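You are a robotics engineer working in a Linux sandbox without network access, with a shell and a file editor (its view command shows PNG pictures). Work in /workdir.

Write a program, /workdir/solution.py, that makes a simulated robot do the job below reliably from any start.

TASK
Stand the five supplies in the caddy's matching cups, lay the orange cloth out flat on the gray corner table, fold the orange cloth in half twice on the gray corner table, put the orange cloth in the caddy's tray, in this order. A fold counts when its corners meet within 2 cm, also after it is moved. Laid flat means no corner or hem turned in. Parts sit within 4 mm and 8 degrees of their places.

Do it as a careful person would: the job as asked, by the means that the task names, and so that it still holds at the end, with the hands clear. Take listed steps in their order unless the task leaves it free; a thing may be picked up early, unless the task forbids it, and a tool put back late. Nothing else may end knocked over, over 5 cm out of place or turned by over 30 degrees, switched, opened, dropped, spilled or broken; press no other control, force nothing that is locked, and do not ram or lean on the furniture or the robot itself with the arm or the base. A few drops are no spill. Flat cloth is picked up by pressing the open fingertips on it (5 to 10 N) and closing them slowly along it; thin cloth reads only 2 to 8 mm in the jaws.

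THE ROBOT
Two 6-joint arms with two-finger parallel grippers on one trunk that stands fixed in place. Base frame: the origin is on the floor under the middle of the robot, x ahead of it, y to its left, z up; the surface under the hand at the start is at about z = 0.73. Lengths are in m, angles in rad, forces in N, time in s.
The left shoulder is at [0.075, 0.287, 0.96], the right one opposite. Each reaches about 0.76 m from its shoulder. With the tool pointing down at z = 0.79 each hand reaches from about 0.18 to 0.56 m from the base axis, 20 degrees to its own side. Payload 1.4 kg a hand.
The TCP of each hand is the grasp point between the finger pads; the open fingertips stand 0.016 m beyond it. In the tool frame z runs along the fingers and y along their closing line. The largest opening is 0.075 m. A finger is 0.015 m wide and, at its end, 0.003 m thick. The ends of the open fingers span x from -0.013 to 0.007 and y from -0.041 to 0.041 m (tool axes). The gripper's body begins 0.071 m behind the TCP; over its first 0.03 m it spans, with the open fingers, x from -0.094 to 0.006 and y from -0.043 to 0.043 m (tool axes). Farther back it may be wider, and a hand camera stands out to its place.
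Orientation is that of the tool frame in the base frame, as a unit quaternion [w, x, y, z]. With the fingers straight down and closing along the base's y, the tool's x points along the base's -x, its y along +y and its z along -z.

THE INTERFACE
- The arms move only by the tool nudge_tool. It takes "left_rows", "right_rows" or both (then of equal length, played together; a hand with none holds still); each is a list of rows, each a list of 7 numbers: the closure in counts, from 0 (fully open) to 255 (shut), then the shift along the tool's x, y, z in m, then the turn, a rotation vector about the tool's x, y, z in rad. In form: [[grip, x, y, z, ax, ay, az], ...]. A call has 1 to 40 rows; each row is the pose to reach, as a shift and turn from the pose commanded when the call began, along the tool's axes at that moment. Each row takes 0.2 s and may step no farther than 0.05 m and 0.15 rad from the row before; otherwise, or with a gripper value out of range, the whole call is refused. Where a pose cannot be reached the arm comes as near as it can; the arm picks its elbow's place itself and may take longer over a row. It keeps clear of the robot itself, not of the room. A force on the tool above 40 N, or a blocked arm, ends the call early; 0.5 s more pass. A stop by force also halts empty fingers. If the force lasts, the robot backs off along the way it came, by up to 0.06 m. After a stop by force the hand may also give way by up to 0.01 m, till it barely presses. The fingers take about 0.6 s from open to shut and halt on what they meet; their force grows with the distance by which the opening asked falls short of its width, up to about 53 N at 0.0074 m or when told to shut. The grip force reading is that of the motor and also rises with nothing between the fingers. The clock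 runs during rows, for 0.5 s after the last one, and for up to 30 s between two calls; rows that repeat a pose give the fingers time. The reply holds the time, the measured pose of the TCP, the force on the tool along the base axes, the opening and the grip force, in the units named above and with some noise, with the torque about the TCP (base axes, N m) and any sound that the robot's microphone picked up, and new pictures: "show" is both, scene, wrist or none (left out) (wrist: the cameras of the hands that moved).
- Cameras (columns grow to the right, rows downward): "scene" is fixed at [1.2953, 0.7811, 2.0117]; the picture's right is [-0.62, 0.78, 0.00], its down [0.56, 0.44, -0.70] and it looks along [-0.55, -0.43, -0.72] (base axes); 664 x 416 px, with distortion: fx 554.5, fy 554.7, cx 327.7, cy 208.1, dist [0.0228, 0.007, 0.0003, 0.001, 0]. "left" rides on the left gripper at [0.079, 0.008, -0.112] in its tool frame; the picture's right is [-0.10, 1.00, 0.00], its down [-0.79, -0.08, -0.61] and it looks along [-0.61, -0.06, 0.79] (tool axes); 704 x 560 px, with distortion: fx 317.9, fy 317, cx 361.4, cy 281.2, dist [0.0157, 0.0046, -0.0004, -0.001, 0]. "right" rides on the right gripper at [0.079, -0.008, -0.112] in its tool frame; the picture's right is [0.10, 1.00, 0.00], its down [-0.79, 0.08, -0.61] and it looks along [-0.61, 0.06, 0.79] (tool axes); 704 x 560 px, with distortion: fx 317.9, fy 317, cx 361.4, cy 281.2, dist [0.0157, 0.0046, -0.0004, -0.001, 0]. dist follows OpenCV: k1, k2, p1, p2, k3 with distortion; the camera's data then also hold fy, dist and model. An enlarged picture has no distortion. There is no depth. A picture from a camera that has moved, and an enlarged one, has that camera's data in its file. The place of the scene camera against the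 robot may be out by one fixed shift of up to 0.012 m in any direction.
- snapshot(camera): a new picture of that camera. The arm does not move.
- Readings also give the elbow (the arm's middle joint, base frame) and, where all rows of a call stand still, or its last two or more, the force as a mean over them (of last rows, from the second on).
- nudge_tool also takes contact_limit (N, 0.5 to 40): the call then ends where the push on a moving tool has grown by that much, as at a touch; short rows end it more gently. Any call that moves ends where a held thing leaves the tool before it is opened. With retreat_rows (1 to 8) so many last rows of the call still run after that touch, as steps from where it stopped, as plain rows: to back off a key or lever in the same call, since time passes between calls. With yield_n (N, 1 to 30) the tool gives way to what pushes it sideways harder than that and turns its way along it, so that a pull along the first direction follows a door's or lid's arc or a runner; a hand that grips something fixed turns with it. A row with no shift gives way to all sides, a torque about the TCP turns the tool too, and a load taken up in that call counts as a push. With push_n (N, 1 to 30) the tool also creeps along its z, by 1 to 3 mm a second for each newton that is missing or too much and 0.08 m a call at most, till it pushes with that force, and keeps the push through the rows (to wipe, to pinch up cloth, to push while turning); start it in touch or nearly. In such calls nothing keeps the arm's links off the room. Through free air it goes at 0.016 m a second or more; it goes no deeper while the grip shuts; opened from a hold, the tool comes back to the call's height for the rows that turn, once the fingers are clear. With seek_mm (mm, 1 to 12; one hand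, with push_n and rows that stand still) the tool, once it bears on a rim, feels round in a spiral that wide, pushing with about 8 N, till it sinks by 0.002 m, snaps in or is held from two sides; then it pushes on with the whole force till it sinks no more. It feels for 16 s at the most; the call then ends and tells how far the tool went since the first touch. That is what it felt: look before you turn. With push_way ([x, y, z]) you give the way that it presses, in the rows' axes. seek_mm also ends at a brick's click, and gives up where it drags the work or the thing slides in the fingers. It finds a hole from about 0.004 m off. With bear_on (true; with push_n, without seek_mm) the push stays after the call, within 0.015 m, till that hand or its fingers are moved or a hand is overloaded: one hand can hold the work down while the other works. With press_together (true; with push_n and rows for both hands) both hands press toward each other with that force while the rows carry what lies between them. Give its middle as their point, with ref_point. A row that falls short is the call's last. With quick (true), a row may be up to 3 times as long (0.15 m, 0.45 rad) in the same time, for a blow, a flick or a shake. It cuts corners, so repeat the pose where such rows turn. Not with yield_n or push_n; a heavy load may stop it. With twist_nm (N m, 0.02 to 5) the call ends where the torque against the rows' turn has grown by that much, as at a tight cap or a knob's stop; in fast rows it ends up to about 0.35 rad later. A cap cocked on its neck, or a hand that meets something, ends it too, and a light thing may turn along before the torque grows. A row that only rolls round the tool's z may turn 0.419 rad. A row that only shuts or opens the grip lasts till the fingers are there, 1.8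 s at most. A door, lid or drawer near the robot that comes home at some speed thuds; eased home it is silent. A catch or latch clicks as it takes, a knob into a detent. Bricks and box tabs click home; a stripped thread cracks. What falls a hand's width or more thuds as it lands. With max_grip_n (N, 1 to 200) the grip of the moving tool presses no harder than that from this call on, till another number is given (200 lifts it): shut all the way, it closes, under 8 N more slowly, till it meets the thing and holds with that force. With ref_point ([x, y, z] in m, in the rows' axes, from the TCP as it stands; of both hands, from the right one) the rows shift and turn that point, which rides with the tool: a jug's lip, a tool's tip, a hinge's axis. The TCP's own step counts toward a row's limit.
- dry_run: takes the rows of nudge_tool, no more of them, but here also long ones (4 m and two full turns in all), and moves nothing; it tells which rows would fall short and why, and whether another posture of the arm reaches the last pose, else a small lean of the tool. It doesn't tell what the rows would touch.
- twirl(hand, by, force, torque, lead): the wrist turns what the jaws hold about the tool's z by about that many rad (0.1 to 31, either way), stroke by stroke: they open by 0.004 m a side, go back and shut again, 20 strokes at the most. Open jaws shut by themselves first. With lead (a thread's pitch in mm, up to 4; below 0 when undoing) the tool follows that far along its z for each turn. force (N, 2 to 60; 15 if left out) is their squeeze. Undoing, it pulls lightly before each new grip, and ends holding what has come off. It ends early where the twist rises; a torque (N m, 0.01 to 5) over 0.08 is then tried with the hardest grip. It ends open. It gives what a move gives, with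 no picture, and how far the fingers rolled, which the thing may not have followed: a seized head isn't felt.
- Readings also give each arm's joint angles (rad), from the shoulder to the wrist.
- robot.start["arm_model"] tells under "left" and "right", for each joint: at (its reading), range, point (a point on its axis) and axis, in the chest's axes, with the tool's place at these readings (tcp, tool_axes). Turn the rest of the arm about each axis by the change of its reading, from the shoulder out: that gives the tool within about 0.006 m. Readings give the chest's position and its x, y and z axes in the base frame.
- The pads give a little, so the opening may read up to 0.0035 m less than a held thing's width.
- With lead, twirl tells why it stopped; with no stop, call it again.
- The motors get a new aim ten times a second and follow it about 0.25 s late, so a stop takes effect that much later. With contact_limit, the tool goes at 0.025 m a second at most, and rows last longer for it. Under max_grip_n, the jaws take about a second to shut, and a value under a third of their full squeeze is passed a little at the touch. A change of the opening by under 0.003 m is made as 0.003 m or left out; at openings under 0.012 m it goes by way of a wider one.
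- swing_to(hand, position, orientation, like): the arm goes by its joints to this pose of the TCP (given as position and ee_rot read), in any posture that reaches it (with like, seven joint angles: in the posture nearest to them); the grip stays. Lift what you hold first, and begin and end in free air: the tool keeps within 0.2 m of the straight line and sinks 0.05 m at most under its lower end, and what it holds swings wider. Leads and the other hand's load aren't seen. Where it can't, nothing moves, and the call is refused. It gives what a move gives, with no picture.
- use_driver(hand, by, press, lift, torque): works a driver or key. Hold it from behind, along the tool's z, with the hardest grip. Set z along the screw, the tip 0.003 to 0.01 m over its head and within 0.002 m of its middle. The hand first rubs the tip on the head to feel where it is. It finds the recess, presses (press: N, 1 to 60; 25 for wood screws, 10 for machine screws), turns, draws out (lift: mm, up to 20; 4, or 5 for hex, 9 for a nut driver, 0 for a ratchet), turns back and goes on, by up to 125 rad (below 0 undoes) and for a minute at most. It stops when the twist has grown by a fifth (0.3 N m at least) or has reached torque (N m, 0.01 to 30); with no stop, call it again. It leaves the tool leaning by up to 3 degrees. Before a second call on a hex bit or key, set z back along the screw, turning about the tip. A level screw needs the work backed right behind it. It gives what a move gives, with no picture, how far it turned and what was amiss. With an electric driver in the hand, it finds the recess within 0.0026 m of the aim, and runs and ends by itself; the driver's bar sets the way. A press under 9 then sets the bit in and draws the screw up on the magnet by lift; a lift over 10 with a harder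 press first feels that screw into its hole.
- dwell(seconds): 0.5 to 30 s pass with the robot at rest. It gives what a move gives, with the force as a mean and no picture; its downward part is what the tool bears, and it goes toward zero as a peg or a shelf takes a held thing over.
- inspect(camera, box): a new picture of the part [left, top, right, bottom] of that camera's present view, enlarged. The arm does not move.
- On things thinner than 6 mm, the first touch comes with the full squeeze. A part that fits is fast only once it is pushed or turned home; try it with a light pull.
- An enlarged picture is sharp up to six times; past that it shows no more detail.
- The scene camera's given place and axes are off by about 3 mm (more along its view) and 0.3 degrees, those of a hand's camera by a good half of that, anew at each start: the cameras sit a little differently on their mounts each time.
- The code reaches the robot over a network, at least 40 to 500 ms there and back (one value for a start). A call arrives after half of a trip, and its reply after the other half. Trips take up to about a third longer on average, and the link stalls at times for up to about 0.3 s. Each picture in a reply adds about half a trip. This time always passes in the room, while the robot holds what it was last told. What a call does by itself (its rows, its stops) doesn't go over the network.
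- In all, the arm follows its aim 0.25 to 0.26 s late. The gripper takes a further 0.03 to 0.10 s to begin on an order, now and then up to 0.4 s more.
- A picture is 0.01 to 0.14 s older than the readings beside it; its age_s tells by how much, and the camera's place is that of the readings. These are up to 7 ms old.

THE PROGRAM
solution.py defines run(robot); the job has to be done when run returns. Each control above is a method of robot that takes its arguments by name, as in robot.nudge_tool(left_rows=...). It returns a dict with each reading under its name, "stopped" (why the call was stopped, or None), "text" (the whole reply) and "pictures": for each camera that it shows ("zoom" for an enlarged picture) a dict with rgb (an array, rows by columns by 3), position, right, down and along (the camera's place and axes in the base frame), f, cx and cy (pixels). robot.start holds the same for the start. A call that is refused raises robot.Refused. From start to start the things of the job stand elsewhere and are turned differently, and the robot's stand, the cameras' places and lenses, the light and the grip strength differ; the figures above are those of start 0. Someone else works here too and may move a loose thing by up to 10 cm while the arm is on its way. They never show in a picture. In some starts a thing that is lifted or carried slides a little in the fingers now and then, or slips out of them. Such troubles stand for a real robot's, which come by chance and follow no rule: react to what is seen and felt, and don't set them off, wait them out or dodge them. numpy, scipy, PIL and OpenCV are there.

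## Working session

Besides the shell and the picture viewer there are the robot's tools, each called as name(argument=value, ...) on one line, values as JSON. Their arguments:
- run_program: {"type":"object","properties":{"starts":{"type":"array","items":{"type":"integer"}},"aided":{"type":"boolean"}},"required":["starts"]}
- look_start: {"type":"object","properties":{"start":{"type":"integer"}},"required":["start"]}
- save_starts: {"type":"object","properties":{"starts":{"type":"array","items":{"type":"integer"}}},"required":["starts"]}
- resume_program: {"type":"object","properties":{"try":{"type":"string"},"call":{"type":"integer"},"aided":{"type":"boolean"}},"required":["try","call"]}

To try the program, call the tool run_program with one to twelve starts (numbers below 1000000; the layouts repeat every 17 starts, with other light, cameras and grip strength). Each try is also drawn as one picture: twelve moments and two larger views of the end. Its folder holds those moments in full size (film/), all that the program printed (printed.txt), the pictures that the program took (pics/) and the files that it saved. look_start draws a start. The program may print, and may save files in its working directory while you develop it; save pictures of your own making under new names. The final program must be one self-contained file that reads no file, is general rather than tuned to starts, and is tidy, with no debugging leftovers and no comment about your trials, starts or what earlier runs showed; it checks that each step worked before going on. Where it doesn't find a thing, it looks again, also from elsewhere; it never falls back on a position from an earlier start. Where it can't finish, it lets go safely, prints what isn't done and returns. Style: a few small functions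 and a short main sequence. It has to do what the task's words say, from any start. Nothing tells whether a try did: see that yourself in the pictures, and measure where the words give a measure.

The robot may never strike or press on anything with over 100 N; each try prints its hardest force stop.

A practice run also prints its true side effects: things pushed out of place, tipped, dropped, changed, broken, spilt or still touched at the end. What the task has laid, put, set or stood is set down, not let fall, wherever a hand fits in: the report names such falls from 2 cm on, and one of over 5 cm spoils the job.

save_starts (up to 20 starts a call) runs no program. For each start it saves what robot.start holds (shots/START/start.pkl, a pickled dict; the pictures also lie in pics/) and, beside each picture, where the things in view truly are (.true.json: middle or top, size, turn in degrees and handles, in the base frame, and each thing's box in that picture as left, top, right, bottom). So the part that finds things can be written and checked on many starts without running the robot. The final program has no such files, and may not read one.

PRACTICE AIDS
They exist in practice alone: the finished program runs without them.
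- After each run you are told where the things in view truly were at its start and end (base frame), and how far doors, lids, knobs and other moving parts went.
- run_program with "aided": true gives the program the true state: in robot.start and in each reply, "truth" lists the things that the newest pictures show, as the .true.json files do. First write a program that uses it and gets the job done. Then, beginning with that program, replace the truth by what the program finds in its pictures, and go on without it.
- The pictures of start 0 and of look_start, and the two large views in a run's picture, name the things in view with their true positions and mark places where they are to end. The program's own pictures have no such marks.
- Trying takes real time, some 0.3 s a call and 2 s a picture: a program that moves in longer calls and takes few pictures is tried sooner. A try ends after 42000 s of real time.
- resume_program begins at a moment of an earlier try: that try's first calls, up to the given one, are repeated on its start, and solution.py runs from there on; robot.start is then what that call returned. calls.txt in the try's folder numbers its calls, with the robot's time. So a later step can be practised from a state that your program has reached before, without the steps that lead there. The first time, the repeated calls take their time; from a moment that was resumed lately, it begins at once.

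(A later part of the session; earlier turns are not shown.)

```bash
cd /workdir; cat src/e_see.py src/f_cloth.py
```

```text
# ---------------------------------------------------------------- seeing the cloth

CLOTH_CELL = .002


def orange_at(view, points):
    """Whether the view shows cloth at the points; it looks paler the more aslant it is seen."""
    return sample(view.colour('orange'), view.project(points)) > .1 + .45 * unit(view.eye - points)[..., 2]


class Outline:
    """The cloth as the views show it from above. Its corners go round from the near right one to the near left one."""

    def __init__(self, views, z=TABLE + .002):
        grid = plane(z, CLOTH_CELL, (.1, -.45), (.9, .8))
        seen = sum(sample(view.free, view.project(grid)) for view in views)
        orange = sum(orange_at(view, grid) * 1. for view in views) > .49 * np.maximum(seen, 1)
        _, labels, stats, _ = cv2.connectedComponentsWithStats(cv2.erode(np.uint8(orange), np.ones((5, 5))))
        mask = orange & (cv2.dilate(np.uint8(labels == 1 + np.argmax(np.r_[stats[1:, 4], 0])), np.ones((9, 9))) > 0)
        self.points, self.area = grid[mask], mask.sum() * CLOTH_CELL ** 2
        self.whole = self.area > .003 and (seen[cv2.dilate(np.uint8(mask), np.ones((5, 5))) > 0] > 0).all()
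        if self.area > .003:
            middle, _, angle = cv2.minAreaRect(np.float32(self.points[:, :2]))
            self.middle, self.yaw = level(middle, z), np.radians((angle + 45) % 90 - 45)
            self.corners = np.array([self.points[np.argmax(self.points @ way(self.yaw + k * np.pi / 4))] for k in (-3, -1, 1, 3)])
            depth = cv2.distanceTransform(np.uint8(mask), cv2.DIST_L2, 5) * CLOTH_CELL
            self.inner = grid[depth > min(.045, .7 * depth.max())]
            self.sides = norm(np.roll(self.corners, -1, 0) - self.corners)


def see_cloth(rig, point):
    """Looks down at the cloth with the left hand, from more places if need be, till all its outline has been seen."""
    arm, views = rig.left, []
    arm.opening = 0
    for swing, shift in (-.9, 0), (.3, 0), (-.6, -.15), (0, .1), (-1.2, 0), (0, -.3):
        aim = level(point, TABLE) + [0, shift, 0]
        heading = heading_of(aim - arm.shoulder)
        if visit(rig, arm, (look_at(aim, heading + swing * less, tilt, distance, .42)
                            for distance in (.45, .4) for less in (1, .6) for tilt in (.1, .3, -.1, .5, .7))):
            views.append(rig.look(arm))
            cloth = Outline(views)
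            if cloth.whole:
                return cloth
            if cloth.area > .003:
                point = cloth.points.mean(0) - [0, shift, 0]
    raise Failed('the cloth was not found')


def corner_in(view, near, outward):
    """The cloth's corner that points `outward` near the given point, as this view shows it; or None."""
    grid = level(near, 0) + plane(TABLE + .003, .001, (-.05, -.05), (.05, .05))
    points = grid[cv2.morphologyEx(np.uint8(orange_at(view, grid)), cv2.MORPH_OPEN, np.ones((3, 3))) > 0]
    if len(points) < 100:
        return None
    corner = points[np.argsort(points @ outward)[-4:]].mean(0)
    clear = sample(view.free, view.project(corner + .002 * outward)[None])[0] and abs(corner - near)[:2].max() < .047
    return corner if clear else None


# ---------------------------------------------------------------- handling the cloth

SIDE = .302
INSET = .012
FACING = .6


def fingertip(pose):
    return pose[0] + pose[1] @ [np.clip(-.05 * pose[1][2, 0] - .004, -.013, .005), 0, FINGERTIP]


def tip_at(point, axes, height=0.):
    """The pose that has the fingertips so far above this point of the table."""
    return level(point, TABLE + height) - fingertip((0, axes)), axes


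def stance(room, arm, point, heading, tilt, height=0., twist=.45):
    """The pose with the fingertips over the point that is clear and in reach, with as little more twist and tilt as may be."""
    options = itertools.product(np.arange(-8, 9) * .15, np.arange(0, .86 + 1.5 * height - tilt, .07))
    for swing, more in sorted(options, key=lambda option: abs(option[0]) + .8 * option[1]):
        pose = tip_at(point, hand_axes(heading + swing, tilt + more), height)
        x, _, z = pose[0] + pose[1] @ CAMERA
        if abs(swing) < twist + .01 and (x > .205 or z > .9) and room.gap(pose) > .008:
            if arm.reaches(raised(pose, .01)):
                return pose
    raise Failed('the cloth is out of reach')


def slide_path(rig, cloth, middle, yaw):
    """The left hand's poses that drag the cloth to this place, from a spot where friction also turns it aright."""
    arm, room, shift, spin = rig.left, Room(rig, FULL_OPENING), level(middle - cloth.middle, 0), yaw - cloth.yaw
    pull, offsets = turn(-spin / 2 * UP) @ unit(shift), cloth.inner - cloth.middle
    aside = np.clip(norm(cloth.points - cloth.middle).mean() ** 2 * spin / norm(shift), -.1, .1)
    for less, lead in (1, .07), (1, 0), (.6, 0), (.3, -.05), (0, .1):
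        offset = offsets[np.argmin(abs(offsets @ np.cross(pull, UP) - less * aside) + .3 * abs(offsets @ pull - lead))]
        heading, path = heading_of(cloth.middle + offset + shift / 2 - arm.shoulder) - spin / 2, []
        with contextlib.suppress(Failed):
            for share in np.linspace(0, 1.05, 5):
                chord = share * np.sinc(share * spin / 2 / np.pi) / np.sinc(spin / 2 / np.pi) * turn((share - 1) * spin / 2 * UP) @ shift
                path.append(stance(room, arm, cloth.middle + chord + turn(share * spin * UP) @ offset, heading + share * spin, 0))
            return path
    raise Failed('the cloth is out of reach')


def slide(rig, cloth, middle, yaw):
    """Drags the cloth to this place under the left hand's open fingertips."""
    arm, path = rig.left, slide_path(rig, cloth, middle, yaw)
    arm.opening = FULL_OPENING
    rig.move({arm: arm.route(raised(path[0], .02), TABLE + .12)})
    rig.settle({arm: raised(path[0], .006)}, .004, 2)
    rig.move({arm: path[:1]}, step=.004)
    pressing = dict(push_n=5, push_way=(-UP @ arm.pose[1]).tolist())
    rig.play({arm: [arm.reading] * 4}, **pressing)
    rig.move({arm: [raised(pose, fingertip(arm.pose)[2] - TABLE) for pose in path[1:]]}, step=.012, **pressing)
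    rig.move({arm: [raised(arm.pose, .03), arm.leaned(raised(arm.pose, .1))]}, step=.02)


class Hold:
    """Hands on a line across the cloth: in line if there is room for that, else leaning toward each other."""

    def __init__(self, rig, arms, spots, heading):
        self.rig, self.arms, self.room = rig, arms, Room(rig, .04)
        self.spots, self.heading, self.span = spots, heading, norm(spots[-1] - spots[0])
        self.styles = ((0, 0),) if len(arms) == 1 else ((0, .3), (0, .1)) if self.span > .2 else ((0, FACING), (np.pi, FACING))

    def poses(self, points, heading, height, twist):
        return [stance(self.room, arm, point, heading + back, tilt, height, twist)
                for arm, point, (back, tilt) in zip(self.arms, points, self.styles)]

    def carrying(self, middle, heading, height):
        half = max(self.span / 2 - .002, 0) * way(heading)
        return self.poses((middle - half, middle + half), heading, height, 1.2)

    def move(self, stops, **options):
        return self.rig.move(dict(zip(self.arms, map(list, zip(*stops)))), **options)

    def approach(self):
        """Brings the open hands near the spots, drawn back along the fingers."""
        self.axes = [axes for _, axes in self.poses(self.spots, self.heading, 0, .45)]
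        for arm in self.arms:
            arm.opening = .04
        near = [spot - .08 * axes[:, 2] for spot, axes in zip(self.spots, self.axes)]
        self.move([self.poses(near, self.heading, height, 1.2) for height in (.19, .07)], step=.04)

    def edges(self, lengths):
        """For each hand, the corners that it sees at these distances before and behind its spot."""
        ahead, found = way(self.heading - np.pi / 2), []
        for arm, spot, out in zip(self.arms, self.spots, (-way(self.heading), way(self.heading))):
            view = self.rig.look(arm)
            found.append([corner_in(view, spot + INSET * out + length * ahead, unit(out + np.sign(length) * ahead)) for length in lengths])
        return found

    def pinch(self, opening, force):
        """Presses the open fingertips on the spots, closes them slowly and lifts a little."""
        rig = self.rig
        above = lambda height: [tip_at(spot, axes, height) for spot, axes in zip(self.spots, self.axes)]
        for arm in self.arms:
            arm.opening = opening
        self.move([above(.025), above(.012)], step=.02)
        rig.settle(dict(zip(self.arms, above(.009))), .0025, 4)
        self.move([above(0)], step=.004)
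        rig.press(self.arms, force)
        rig.set_fingers(self.arms, 0, int(opening / .005), max_grip_n=200)
        rig.set_fingers(self.arms, 0, 2)
        rig.press(self.arms, -force)
        self.move([[tip_at(fingertip(arm.pose), axes, .03) for arm, axes in zip(self.arms, self.axes)]], step=.012)

    def lay(self, end, heading, onward, run_up, floor=0., length=.147):
        """Lifts the cloth till it hangs and trails it down, toward `onward`, so that the hands come to rest round `end`."""
        middle, start, hang = np.mean(self.spots, 0), end - (length + run_up) * onward, length + .033 + 5 * floor
        stops = [self.carrying(middle, self.heading, height) for height in (hang / 2, hang)]
        stops += [self.carrying(middle + share * (start - middle), self.heading + share * (heading - self.heading), hang)
                  for share in (.25, .5, .75, 1, 1)]
        down = [self.carrying(end - share * length * onward, heading, floor + .008 + share * (length - .02)) for share in (1, .57, .14, 0)]
        self.move(stops, step=.025)
        self.move(down, step=.015)
        self.rig.settle(dict(zip(self.arms, self.carrying(end, heading, floor + .005))), .004, 1)

    def release(self, shift):
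        self.rig.set_fingers(self.arms, .025, 4)
        poses = [(arm.pose[0] + shift, arm.pose[1]) for arm in self.arms]
        self.move([[arm.leaned(raised(pose, up)) for arm, pose in zip(self.arms, poses)] for up in (.004, .08)], step=.015)


def caddy_left(rig):
    origin, axes = rig.caddy
    return (origin + box((-PLATE[0], PLATE[0]), (-PLATE[1], PLATE[1]), [0]) @ axes.T)[:, 1].max()
```

```bash
cd /workdir; cat dev/base23.py; cat dev/base24.py
```

```text
def flat_axes(yaw,slope,swing,s): return turn(yaw*UP)@turn([0,slope,0])@turn(s*swing*UP)@np.array([[0,0,1],[-s,0,0],[0,-s,0]])
def flat_tip(s,opening): return np.array([.005,s*(opening/2+.003),FINGERTIP])
def flat_at(room,arm,point,height,yaw,slope,swing,s,opening=.002):
    for ds,more in sorted(itertools.product((0,.1,-.1,.2,-.2,.3),np.arange(-.91,.92,.07)),key=lambda o:3*abs(o[0])+abs(o[1])):
        if not .5<slope+more<1.65: continue
        axes=flat_axes(yaw,slope+more,swing+ds,s); pose=level(point,TABLE+height)-axes@flat_tip(s,opening),axes; x,_,z=(pose[0]+np.array([CAMERA,[0,0,-.15]])@axes.T).T
        if ((x>.205)|(z>.9)).all() and room.gap(raised(pose,.003))>0 and arm.reaches(pose,.05): DBG['g'+arm.side[0]]=round(np.degrees(slope+more)),round(np.degrees(swing+ds)); return pose
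    log('no flat pose',arm.side,mm(point[:2]),mm(height)); raise Failed('flat')
def truth_now(): 
    t=tr(DBG['r'],'orange cloth'); return np.array(t['own_corners']) if t else None
def edge_spot(view,ends,out,inset):
    ahead=unit(ends[1]-ends[0]); e=[corner_in(view,c,unit(out+k*ahead)) for c,k in zip(ends,(-1,1))]; seen=all(c is not None for c in e); e=e if seen else ends
    mid=level((e[0]+e[1])/2,TABLE+.003); ahead=unit(level(e[1]-e[0],0)); out=unit(out-(out@ahead)*ahead); u=np.r_[-.045:-.024:.005,.025:.046:.005]
    grid=mid+u[:,None,None]*ahead+np.arange(-.04,.05,.001)[:,None]*out; edge=np.median(orange_at(view,grid).sum(1))*.001-.04
    DBG['note'].append((mm(norm(e[0]-e[1])) if seen else None,mm(edge))); return mid+(np.clip(edge,-.03,.03)-inset)*out
class Fold:
    def __init__(s,rig,cloth,n):
        s.rig,s.n,s.arms,s.room=rig,n,(rig.right,rig.left),Room(rig,.05); C=cloth.corners; s.ahead=unit(C[1]-C[0]+C[2]-C[3]); v=np.cross(UP,s.ahead); s.yaw=heading_of(s.ahead)
        s.ends,s.outs=((C[0],C[1]),(C[3],C[2])),(-v,v); s.senses=(1,1 if n==1 else -1); s.insets=(.018,.018) if n==1 else(.021,.019); s.tilts=(.3,.3) if n==1 else(.6,.6)
        s.spots=[(a+b)/2-.018*o for (a,b),o in zip(s.ends,s.outs)]; s.axes=[s.stand(i,s.spots[i],0,.01)[1] for i in(0,1)]; s.drawn=0
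    def stand(s,i,point,height,twist):
        for t in twist,.16,.46,1.2:
            with contextlib.suppress(Failed): return stance(s.room,s.arms[i],point,s.yaw+s.senses[i]*np.pi/2,s.tilts[i],height,t)
        raise Failed('stand')
    def move(s,stops,**k): mv(s.rig,dict(zip(s.arms,map(list,zip(*stops)))),**k)
    def hover(s,heights,I=(0,1)):
        for i in I: s.arms[i].opening=.04
        mv(s.rig,{s.arms[i]:[s.stand(i,s.spots[i]-.08*s.axes[i][:,2],h,.01) for h in heights] for i in I},step=.04)
    def aim(s,i):
        DBG['note']=[]; (a,b),d=s.ends[i],s.drawn*s.ahead; s.spots[i]=edge_spot(s.rig.look(s.arms[i]),(a+d,b-d),s.outs[i],s.insets[i]); return DBG['note'][0]
    def nip(s,I,opening,force):
        rig=s.rig; arms=[s.arms[i] for i in I]; note=[s.aim(i) for i in I]; above=lambda h:{s.arms[i]:tip_at(s.spots[i],s.axes[i],h) for i in I}; go=lambda hs,**k:mv(rig,{a:[above(h)[a] for h in hs] for a in arms},**k)
        for a in arms: a.opening=opening
        go((.035,.018),step=.02); rig.settle(above(.014),.0025,4); go((0,),step=.004)
        for _ in range(3):
            rig.press(arms,force); note+=[[round(a.push) for a in arms],[mm((fingertip(s.arms[i].pose)-level(s.spots[i],TABLE))@turn(s.yaw*UP)) for i in I]]
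            r=rig.set_fingers(arms,0,1,max_grip_n=25); note.append(m1([a.width for a in arms]))
            if not r['stopped']: rig.press(arms,-force); break
            note.append('STOP')
            for a in arms: a.opening=max(a.width-.004,0)
        rig.set_fingers(arms,0,2,max_grip_n=200); s.drawn=.012; rig.look(s.arms[1]); T=truth_now(); rig.look(s.arms[0]); T=truth_now() if T is None else T
        s.moved=((T-s.T0)@turn(s.yaw*UP))[[1,2,0,3] if s.n==1 else [0,1,3,2]]; log(' nip',''.join('RL'[i] for i in I),mm(opening),*note,'drawn',mm(s.moved[:,0]),mm(s.moved[:,1]))
    def rise(s,i,height):
        a=s.arms[i]; target=tip_at(fingertip(a.pose),s.axes[i],height); mv(s.rig,{a:[target]},step=.012); s.rig.settle({a:target},.005,1)
    def good(s):
        total=s.moved[[0,2],0]-s.moved[[1,3],0]; return (total>.024).all() and (total<.056).all()
    def undo(s,opening):
        rig=s.rig; rig.press(s.arms,8); rig.set_fingers(s.arms,opening+.004,8); rig.press(s.arms,-8); s.move([[raised(a.pose,.035) for a in s.arms]],step=.012); s.drawn=0; s.hover((.07,))
        rig.look(s.arms[0]); T=truth_now(); log(' undone',mm((T-s.T0)@s.ahead))
    def pinch(s,tries):
        s.hover((.19,.07)); s.rig.look(s.arms[0]); s.T0=truth_now(); log(' tilts',[round(np.degrees(np.arcsin(-a[2,0]))) for a in s.axes],'twist',[round(np.degrees(np.arcsin(a[:,0]@s.ahead))) for a in s.axes],'yaw %.0f'%np.degrees(s.yaw),mm(s.spots[0][:2]))
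        for count,(mode,first,second) in enumerate(tries):
            if mode=='S': s.nip((0,1),first,8)
            else:
                i=int(mode=='C'); s.nip((i,),first,8)
                if mode=='B': s.rise(0,.03)
                s.nip((1-i,),second,6)
            if s.good() or count==len(tries)-1: break
            if mode=='B': s.rise(0,0)
            s.undo(first)
    def poses(s,m,z,w,slope):
        return [flat_at(s.room,a,m+k*(s.span/2-.0005)*way(w+np.pi/2),z,w+s.twist,slope,sw,e) for a,k,sw,e in zip(s.arms,(-1,1),s.swings,s.senses)]
    def state(s,name,c,rad):
        if s.n==2: return show(s.rig,name,c)
        T=corners(s.rig,name,c,rad); log(name,[mm(T[i]-T[j]) for i,j in((1,2),(0,3))],'top',DBG['top'])
    def lay(s,end,w,slope,steep):
        rig=s.rig; tips=[fingertip(a.pose) for a in s.arms]; s.span=norm((tips[1]-tips[0])[:2]); mid=np.mean(tips,0); yaw=heading_of(tips[1]-tips[0])-np.pi/2; s.twist=0; s.room=Room(rig,.02)
        s.swings=[np.arcsin(-ax[2,0]) for ax in s.axes]; X=s.X=way(w); length=.143; hang=.178; start=end+(length+.035)*X; at=s.poses
        s.move([at(mid,.09,yaw,D(85)),at(mid,hang,yaw,D(75))]+[at(mid+t*(start-mid),hang,yaw+t*(w-yaw),D(75)+t*(steep-D(75))) for t in(.33,.67,1,1)],step=.025)
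        log(' hang',DBG['gr'],DBG['gl'],'span',mm(s.span),m1([a.width for a in s.arms])); s.state('hang%d'%s.n,level(start,TABLE+.08),.2); [rig.look(a) for a in s.arms]
        s.move([at(end+t*length*X,.01+t*(length-.024),w,slope+t*(steep-slope)) for t in(1,.57,.14,0)],step=.015); rig.settle(dict(zip(s.arms,at(end,.004,w,slope))),.004,1); s.tips=[fingertip(a.pose) for a in s.arms]
        if s.n==2: log(' low',DBG['gr'],DBG['gl']); s.state('held2',end+.07*X,.2)
    def let_go(s,w,back,rise):
        rig=s.rig; now=[(a.pose[0]+a.pose[1]@flat_tip(e,a.width),a.pose[1],e) for a,e in zip(s.arms,s.senses)]; out=lambda d,w:[(p+d*(rise*UP-s.X)-ax@flat_tip(e,w),ax) for p,ax,e in now]
        rig.play({a:a.readings_for([out(0,w*k/3)[i] for k in(1,2,3)]) for i,a in enumerate(s.arms)},w); s.move([[a.leaned(p) for a,p in zip(s.arms,out(back,w))]],step=.005)
        s.move([[a.leaned((a.pose[0]+up*UP,turn(t*YY)@a.pose[1])) for a in s.arms] for up,t in((.02,0),(.11,.3))],step=.03)
        if s.n==2: s.move([[a.leaned((level(a.pose[0],.93)+[.03,-.05*sense(a),0],hand_axes(sense(a)*.9,.4))) for a in s.arms]],step=.04)
        park(rig,*s.arms); s.state('fold%d'%s.n,np.mean(s.tips,0)+.07*s.X,.17)
def drape(rig,cloth,n,tries,end,w,slope,release):
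    f=Fold(rig,cloth,n); f.pinch(tries); f.lay(end,w,D(slope),D(55)); f.let_go(*release); f.ends=[p+.145*way(0) for p in f.tips]; return f
ORDER=(3,0,1,2)
def show(rig,name,c,R=np.eye(3)):
    C=corners(rig,name,c,.125); m=C.mean(0); m[2]=TABLE; log(name,'=%d/%d'%tuple(1e3*max(norm((a-b)[:n]) for a in C for b in C) for n in(3,2)),[mm((C[i]-m)@R) for i in ORDER],'top',DBG['top']); return C
def to_strip(rig,tries):
    for s in rig.supplies: s.done=True
    cloth=see_cloth(rig,[.5,.33]); y0=max(caddy_left(rig)+.06,.085)
    cloth=place_cloth(rig,cloth,np.array([.40,y0+.135,TABLE]),-.15,.03,'slid'); park(rig,rig.left)
    drape(rig,cloth,1,tries,np.array([.385,y0+.14,TABLE]),0,40,(.024,.025,.3))
    cloth=see_cloth(rig,[.45,y0+.14]); show_cloth(rig,cloth,'one'); spin=D(86)-cloth.yaw; arm=.079*way(cloth.yaw+np.pi/2); goal=cloth.middle-arm+turn(spin*UP)@arm
    cloth=turned(rig,cloth,goal,D(86)); show_cloth(rig,cloth,'turned')
    if cloth.sides[0]<cloth.sides[1]: raise Failed('not turned')
    goal=np.array([.38,y0+.06,TABLE])
    if not(-.25<cloth.yaw<.1 and -.025<cloth.middle[0]-goal[0]<.035 and -.015<cloth.middle[1]-goal[1]<.035): cloth=turned(rig,cloth,goal,-.05); show_cloth(rig,cloth,'turned')
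    park(rig,rig.left); pairs(rig,'strip',goal); return cloth,y0
def tip(arm,s): return arm.pose[0]+arm.pose[1]@flat_tip(s,arm.width)
def jaw(point,h,axes,s,w=.003): return level(point,TABLE+h)-axes@flat_tip(s,w),axes
def feasible(room,arm,pose):
    x,_,z=(pose[0]+np.array([CAMERA,[0,0,-.15]])@pose[1].T).T
    return ((x>.2)|(z>.89)).all() and room.gap(raised(pose,.006))>0 and arm.reaches(pose,.05)
def first(room,arm,poses,name):
    for n,p in enumerate(poses):
        if feasible(room,arm,p):
            if n: DBG.setdefault('alt',[]).append((name,n))
            return p
    log('no pose',arm.side,name); raise Failed(name)
def snap(rig,name,c,rad=.11,hands=(0,1)):
    for i in hands: rig.look((rig.right,rig.left)[i])
    return corners(rig,name,c,rad)
def shut(rig,arm,s,axes=None,rise=.006):
    p=tip(arm,s); ax=arm.pose[1] if axes is None else axes; W=np.linspace(arm.opening,.016,6)[1:]
    rig.play({arm:arm.readings_for([jaw(p,p[2]-TABLE+rise*(k+1)/5,ax,s,w) for k,w in enumerate(W)])},.016); r=rig.set_fingers([arm],0,1,max_grip_n=25); rig.set_fingers([arm],0,2,max_grip_n=200)
    if r['stopped']: log('STOP',r['stopped'][:60])
def scoop(rig,nose,heading,slope,depth,reach,s,opening=.05):
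    """right fingertip rests before the nose; the left hand slides the cloth onto it along heading"""
    R,L=rig.right,rig.left; room=Room(rig,opening); v=way(heading); gap=.012; R.opening=opening; L.opening=.03; h=min(heading,D(80)) if s>0 else heading
    at=lambda d,z:first(room,R,(jaw(nose+d*v,z,flat_axes(h-dh,slope+ds,0,s),s,opening) for ds in(0,.06,.12,.2) for dh in(0,.1,.2)),'scoop')
    spot=nose+reach*v+s*.009*np.cross(UP,v); pin=lambda d,z:stance(room,L,spot-d*v,heading+np.pi,.5,z,.3)
    mv(rig,{R:R.route(at(-.03,.05),TABLE+.17)},step=.045); rig.look(R); rig.settle({R:at(-gap,.012)},.003,3); mv(rig,{R:[at(-gap,0)]},step=.004); rig.press([R],2); t=tip(R,s)
    mv(rig,{L:L.route(pin(0,.03),TABLE+.15)},step=.045); rig.settle({L:pin(0,.012)},.004,2); mv(rig,{L:[pin(0,.002)]},step=.004); C0=snap(rig,'rest',nose,hands=(0,))
    pressing=dict(push_n=DBG.get('push',4),push_way=(-UP@L.pose[1]).tolist()); rig.play({L:[L.reading]*4},**pressing); f=fingertip(L.pose); far=depth+(nose-t)@v; went=[]
    for _ in range(3):
        left=far+(fingertip(L.pose)-f)@v; went.append(mm(far-left))
        if left<.004: break
        mv(rig,{L:[(L.pose[0]-(left+.009)*v,L.pose[1])]},step=.006,**pressing)
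    C=snap(rig,'slid',nose,hands=(0,)); Rm=turn((heading-np.pi/2)*UP)
    log(' scoop rest',mm((t-level(nose,TABLE))@Rm),round(R.push),'left went',went,mm((fingertip(L.pose)-f)@Rm),'tip',mm((tip(R,s)-t)@Rm),'corners',[mm((c-b)@Rm)[:2] for c,b in zip(C,C0)])
    rig.press([R],-2); shut(rig,R,s); mv(rig,{L:[raised(L.pose,.02),(L.pose[0]+.03*v+.05*UP,L.pose[1])]},step=.02); snap(rig,'shut',nose); log(' shut',m1(R.width),mm((tip(R,s)-t)@Rm),DBG.pop('alt',''))
def near_pair(C,p): return C[np.argsort(norm(C-p))[:2]]
class Flip:
    def __init__(s,rig,cloth,slope,deep,inset):
        s.rig,s.room=rig,Room(rig,.02); s.R,s.L=rig.right,rig.left; C=cloth.corners; s.yaw=heading_of(C[1]-C[0]+C[2]-C[3]); s.inset=inset
        scoop(rig,C[0]+inset*way(s.yaw),s.yaw+np.pi/2,slope,deep,.11,1); s.ax=s.R.pose[1]
    def left(s,p,z,slope,swing,w=.003,yaw=None):
        return first(Room(s.rig,w+.002),s.L,(jaw(p,z,flat_axes(s.yaw if yaw is None else yaw,slope+ds,swing-dw,-1),-1,w) for ds in np.arange(0,.7,.06) for dw in(0,.1,.2)),'left')
    def enter(s,lift,drag,off,depth,side,low,opening=.06):
        rig,R,L=s.rig,s.R,s.L; p=tip(R,1); up=jaw(p-drag*way(s.yaw+np.pi/2),lift,s.ax,1); mv(rig,{R:[up]},step=.01); rig.settle({R:up},.003,2); p=tip(R,1)
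        L.opening=opening; u=way(s.yaw); v=np.cross(UP,u); mv(rig,{L:[s.left(p-.06*u+.1*v,.1,D(70),D(40),opening),s.left(p-.065*u+.06*v,.04,D(48),D(40),opening)]},step=.04)
        C=snap(rig,'tunnel',p); A=near_pair(C,p).mean(0); B=near_pair(C,p+.3*u).mean(0); s.yaw=heading_of(B-A); u=way(s.yaw); v=np.cross(UP,u); s.Rm=turn(s.yaw*UP); log(' tunnel',mm(p-[0,0,TABLE]),'yaw %.0f'%np.degrees(s.yaw),'A',[mm((a-p)@s.Rm) for a in near_pair(C,p)])
        edge=p+((A-p)@u)*u+off*v; at=lambda d,z=low:s.left(edge+d*u,z,D(40),D(42),opening)
        mv(rig,{L:[at(-.015,.02)]},step=.015); rig.settle({L:at(-.015)},.002,4); snap(rig,'before',p,hands=(1,)); t0=tip(L,-1)
        mv(rig,{L:[at(depth-.004)]},step=.006); C=snap(rig,'in',p); log(' in',mm((t0-level(edge,TABLE))@s.Rm),mm((tip(L,-1)-level(edge,TABLE))@s.Rm),round(L.push),'A',[mm((a-A)@s.Rm) for a in near_pair(C,p)])
        goal=A+depth*u-side*v; mv(rig,{L:[s.left(edge+depth*u+t*(goal-edge-depth*u),low+.002,D(40),D(42-20*t),opening) for t in(.5,1)]},step=.008)
        C=snap(rig,'traced',p+.06*v); log(' traced',mm((tip(L,-1)-level(goal,TABLE))@s.Rm),round(L.push),'A',[mm((a-tip(L,-1))@s.Rm) for a in near_pair(C,p)])
        shut(rig,L,-1,rise=.012); C=snap(rig,'clamped',p+.06*v); log(' clamped',m1(L.width),'A',[mm((a-tip(L,-1))@s.Rm) for a in near_pair(C,p)],'R',mm((tip(R,1)-tip(L,-1))@s.Rm),DBG.pop('alt',''))
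    def both(s,p,z,pitch,roll,slope,yaw):
        du,dv=s.rel; u=way(yaw); v=np.cross(UP,u); a=pitch-D(20); d=du*(np.cos(a)*u-np.sin(a)*UP) if roll<3 else -du*u; q=p+d+dv*v; zr=max(z+d[2],.022)
        right=first(s.room,s.R,(jaw(q,zr,flat_axes(D(80)-dh,slope+ds,0,1)@turn(roll*UP),1) for ds in np.arange(0,.5,.07) for dh in(0,.1,.2)),'right')
        return right,s.left(p,z,pitch,D(22),yaw=yaw)
    def move(s,stops,**k): mv(s.rig,dict(zip((s.R,s.L),map(list,zip(*stops)))),**k)
    def flip(s,apex,pitch,short,low):
        rig,R,L=s.rig,s.R,s.L; p=tip(L,-1); d=(tip(R,1)-p)@s.Rm; s.rel=d[0],-norm(d[1:])+.002; X=lambda x:np.array([x,.30,TABLE])
        s.move([s.both(p-[.02,0,0],.06,D(55),D(25),D(33),s.yaw),s.both(X(.31),apex-.02,D(70),D(45),D(28),0),s.both(X(.26),apex-.015,D(82),D(60),D(25),0),s.both(X(.26),apex-.015,D(82),D(60),D(25),0),s.both(X(.325),apex,D(90),D(95),D(25),0)],step=.02)
        C=snap(rig,'apex',X(.39)-[0,.05,0],.15); B=near_pair(C,X(.6)).mean(0); p=tip(L,-1); T=near_pair(C,p); log(' apex',mm(p-[0,0,TABLE]),'B',mm(B[:2]),'T',[mm(t-p) for t in T],m1([R.width,L.width]),DBG.pop('alt',''))
        T=T.mean(0)-p; flap=norm(T[[0,2]]); end=lambda B:level(B,TABLE)-[flap+short,T[1],0]; e=end(B)
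        s.move([s.both(e-[.07,0,0],.085,pitch,D(135),D(32),0),s.both(e-[.03,0,0],.05,pitch,D(165),D(42),0)],step=.015)
        C=snap(rig,'late',B-[.05,.05,0]); B2=C[np.argsort(C[:,2])[:2]].mean(0); e=end(B2); log(' late','B',mm((B2-B)[:2]),'flap',mm(flap),'T',[mm(t-tip(L,-1)) for t in C[np.argsort(C[:,2])[2:]]])
        s.move([s.both(e-[.004,0,0],low+.01,pitch,np.pi,D(48),0)],step=.01); rig.settle(dict(zip((R,L),s.both(e,low,pitch,np.pi,D(48),0))),.003,3)
        C=snap(rig,'down',B-[.05,.05,0]); B3=C[np.argsort(C[:,2])[:2]].mean(0); log(' down','B',mm((B3-B)[:2]),'tip',mm(tip(L,-1)-B3),'T',[mm(t-B3) for t in C[np.argsort(C[:,2])[2:]]],DBG.pop('alt','')); s.B=B3
    def let_go(s,wide,out):
        rig,R,L=s.rig,s.R,s.L; p,ax=tip(R,-1),R.pose[1]; at=lambda d,w:jaw(p-d*level(ax[:,2],0),p[2]-TABLE+d*.3,ax,-1,w)
        rig.play({R:R.readings_for([at(0,wide*k/3) for k in(1,2,3)])},wide); mv(rig,{R:[at(out,wide)]},step=.007); C=snap(rig,'rightout',s.B-[.05,.05,0]); mv(rig,{R:[R.leaned(raised(R.pose,.1))]},step=.04)
        p,ax=tip(L,-1),L.pose[1]; rig.play({L:L.readings_for([jaw(p,p[2]-TABLE,ax,-1,w) for w in np.linspace(.01,.06,6)])},.06); show(rig,'opened',s.B-[.05,.05,0]); rig.look(L)
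        mv(rig,{L:[raised(L.pose,.03),L.leaned(raised(L.pose,.1))]},step=.02); park(rig,R,L); show(rig,'fold2',s.B-[.07,.07,0])
def stage(rig,cloth,goal=np.array([.535,.29,TABLE]),yaw=-.12):
    spin=np.pi/2+yaw-cloth.yaw; arm=-.079*way(cloth.yaw+np.pi/2); cloth=turned(rig,cloth,cloth.middle-arm+turn(spin*UP)@arm,np.pi/2+yaw); show_cloth(rig,cloth,'turned')
    if cloth.sides[0]<cloth.sides[1]: raise Failed('not turned')
    if not(abs(cloth.yaw-yaw)<.12 and (abs(cloth.middle-goal)[:2]<[.015,.025]).all()): cloth=turned(rig,cloth,goal,yaw); show_cloth(rig,cloth,'turned')
    pairs(rig,'strip',goal); return cloth
def resumed(robot):
    import base64
    d=pickle.loads(base64.b64decode(STATE)); r=robot.start; DBG['r']=r; robot.start=dict(r,arm_model=d['arm_model']); robot.start.pop('pictures',None)
    rig=Rig(robot); rig.state[:]=d['state']; rig.cov=d['cov']
    for s in rig.supplies: s.done=True
    for a in rig.arms: a.opening=a.width
    return rig

class Carry:
    def __init__(s,rig,cloth,depth,along=0):
        s.rig,s.R,s.depth,s.along=rig,rig.right,depth,along; C=cloth.corners; u=unit(C[1]-C[0]+C[2]-C[3]); s.h=heading_of(u)+np.pi/2; v=way(s.h)
        P=cloth.points; mid=level(cloth.middle,TABLE); near=P[abs((P-mid)@u-along)<.02]; nose=mid+(along-.009)*u+((near-mid)@v).min()*v; s.half=(mid-nose)@v; log(' packet',mm(cloth.sides),mm(nose[:2]),mm(s.half))
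        scoop(rig,nose,s.h,D(40),depth,.125,-1); s.room=Room(rig,.02); park(rig,rig.left)
    def at(s,p,z,h,slope): return first(s.room,s.R,(jaw(p,z,flat_axes(h+dh,slope+ds,0,-1),-1) for ds in np.arange(0,.7,.07) for dh in(0,.08,-.08)),'carry')
    def go(s,stops,name,**k):
        mv(s.rig,{s.R:stops},**k); s.rig.settle({s.R:stops[-1]},.005,1); s.rig.look(s.R); p=tip(s.R,-1); show(s.rig,name,p+.04*way(s.h)); log('  tip',mm(p-[0,0,TABLE]),DBG.pop('alt',''))
    def to_tray(s,height,slope,steep):
        rig=s.rig; o,a=rig.caddy; s.c=c=o+a@[0,-.035,0]; v=-a[:,0]; h=heading_of(v); u=a[:,1]; end=c+(s.along-.009)*u-(s.half-s.depth)*v; p=tip(s.R,-1); gate=end+.19*v
        s.go([s.at(p,height,s.h,slope)],'lifted',step=.012)
        s.go([s.at((p+gate)/2,height,(s.h+h)/2,slope),s.at(gate,height,h,slope)],'gate',step=.02); s.h=h
        s.go([s.at(end+.09*v,height,h,slope)],'wall',step=.015)
        s.go([s.at(end+.03*v,height*.7,h,slope),s.at(end,.014,h,steep)],'in',step=.012)
    def let_go(s,wide):
        rig,R=s.rig,s.R; p,ax=tip(R,-1),R.pose[1]; at=lambda d,w,up=0:jaw(p-d*way(s.h),p[2]-TABLE+up,ax,-1,w)
        rig.play({R:R.readings_for([at(0,wide*k/4) for k in(1,2,3,4)])},wide); show(rig,'opened',s.c); mv(rig,{R:[at(s.depth*.6,wide,.004),at(s.depth+.008,wide,.014)]},step=.006); show(rig,'out',s.c)
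        mv(rig,{R:[at(s.depth+.012,wide,.04),R.leaned(at(s.depth+.012,wide,.15))]},step=.02); park(rig,R); C=show(rig,'tray',s.c); o,a=rig.caddy; log(' K',mm((C.mean(0)-s.c)@a))
```

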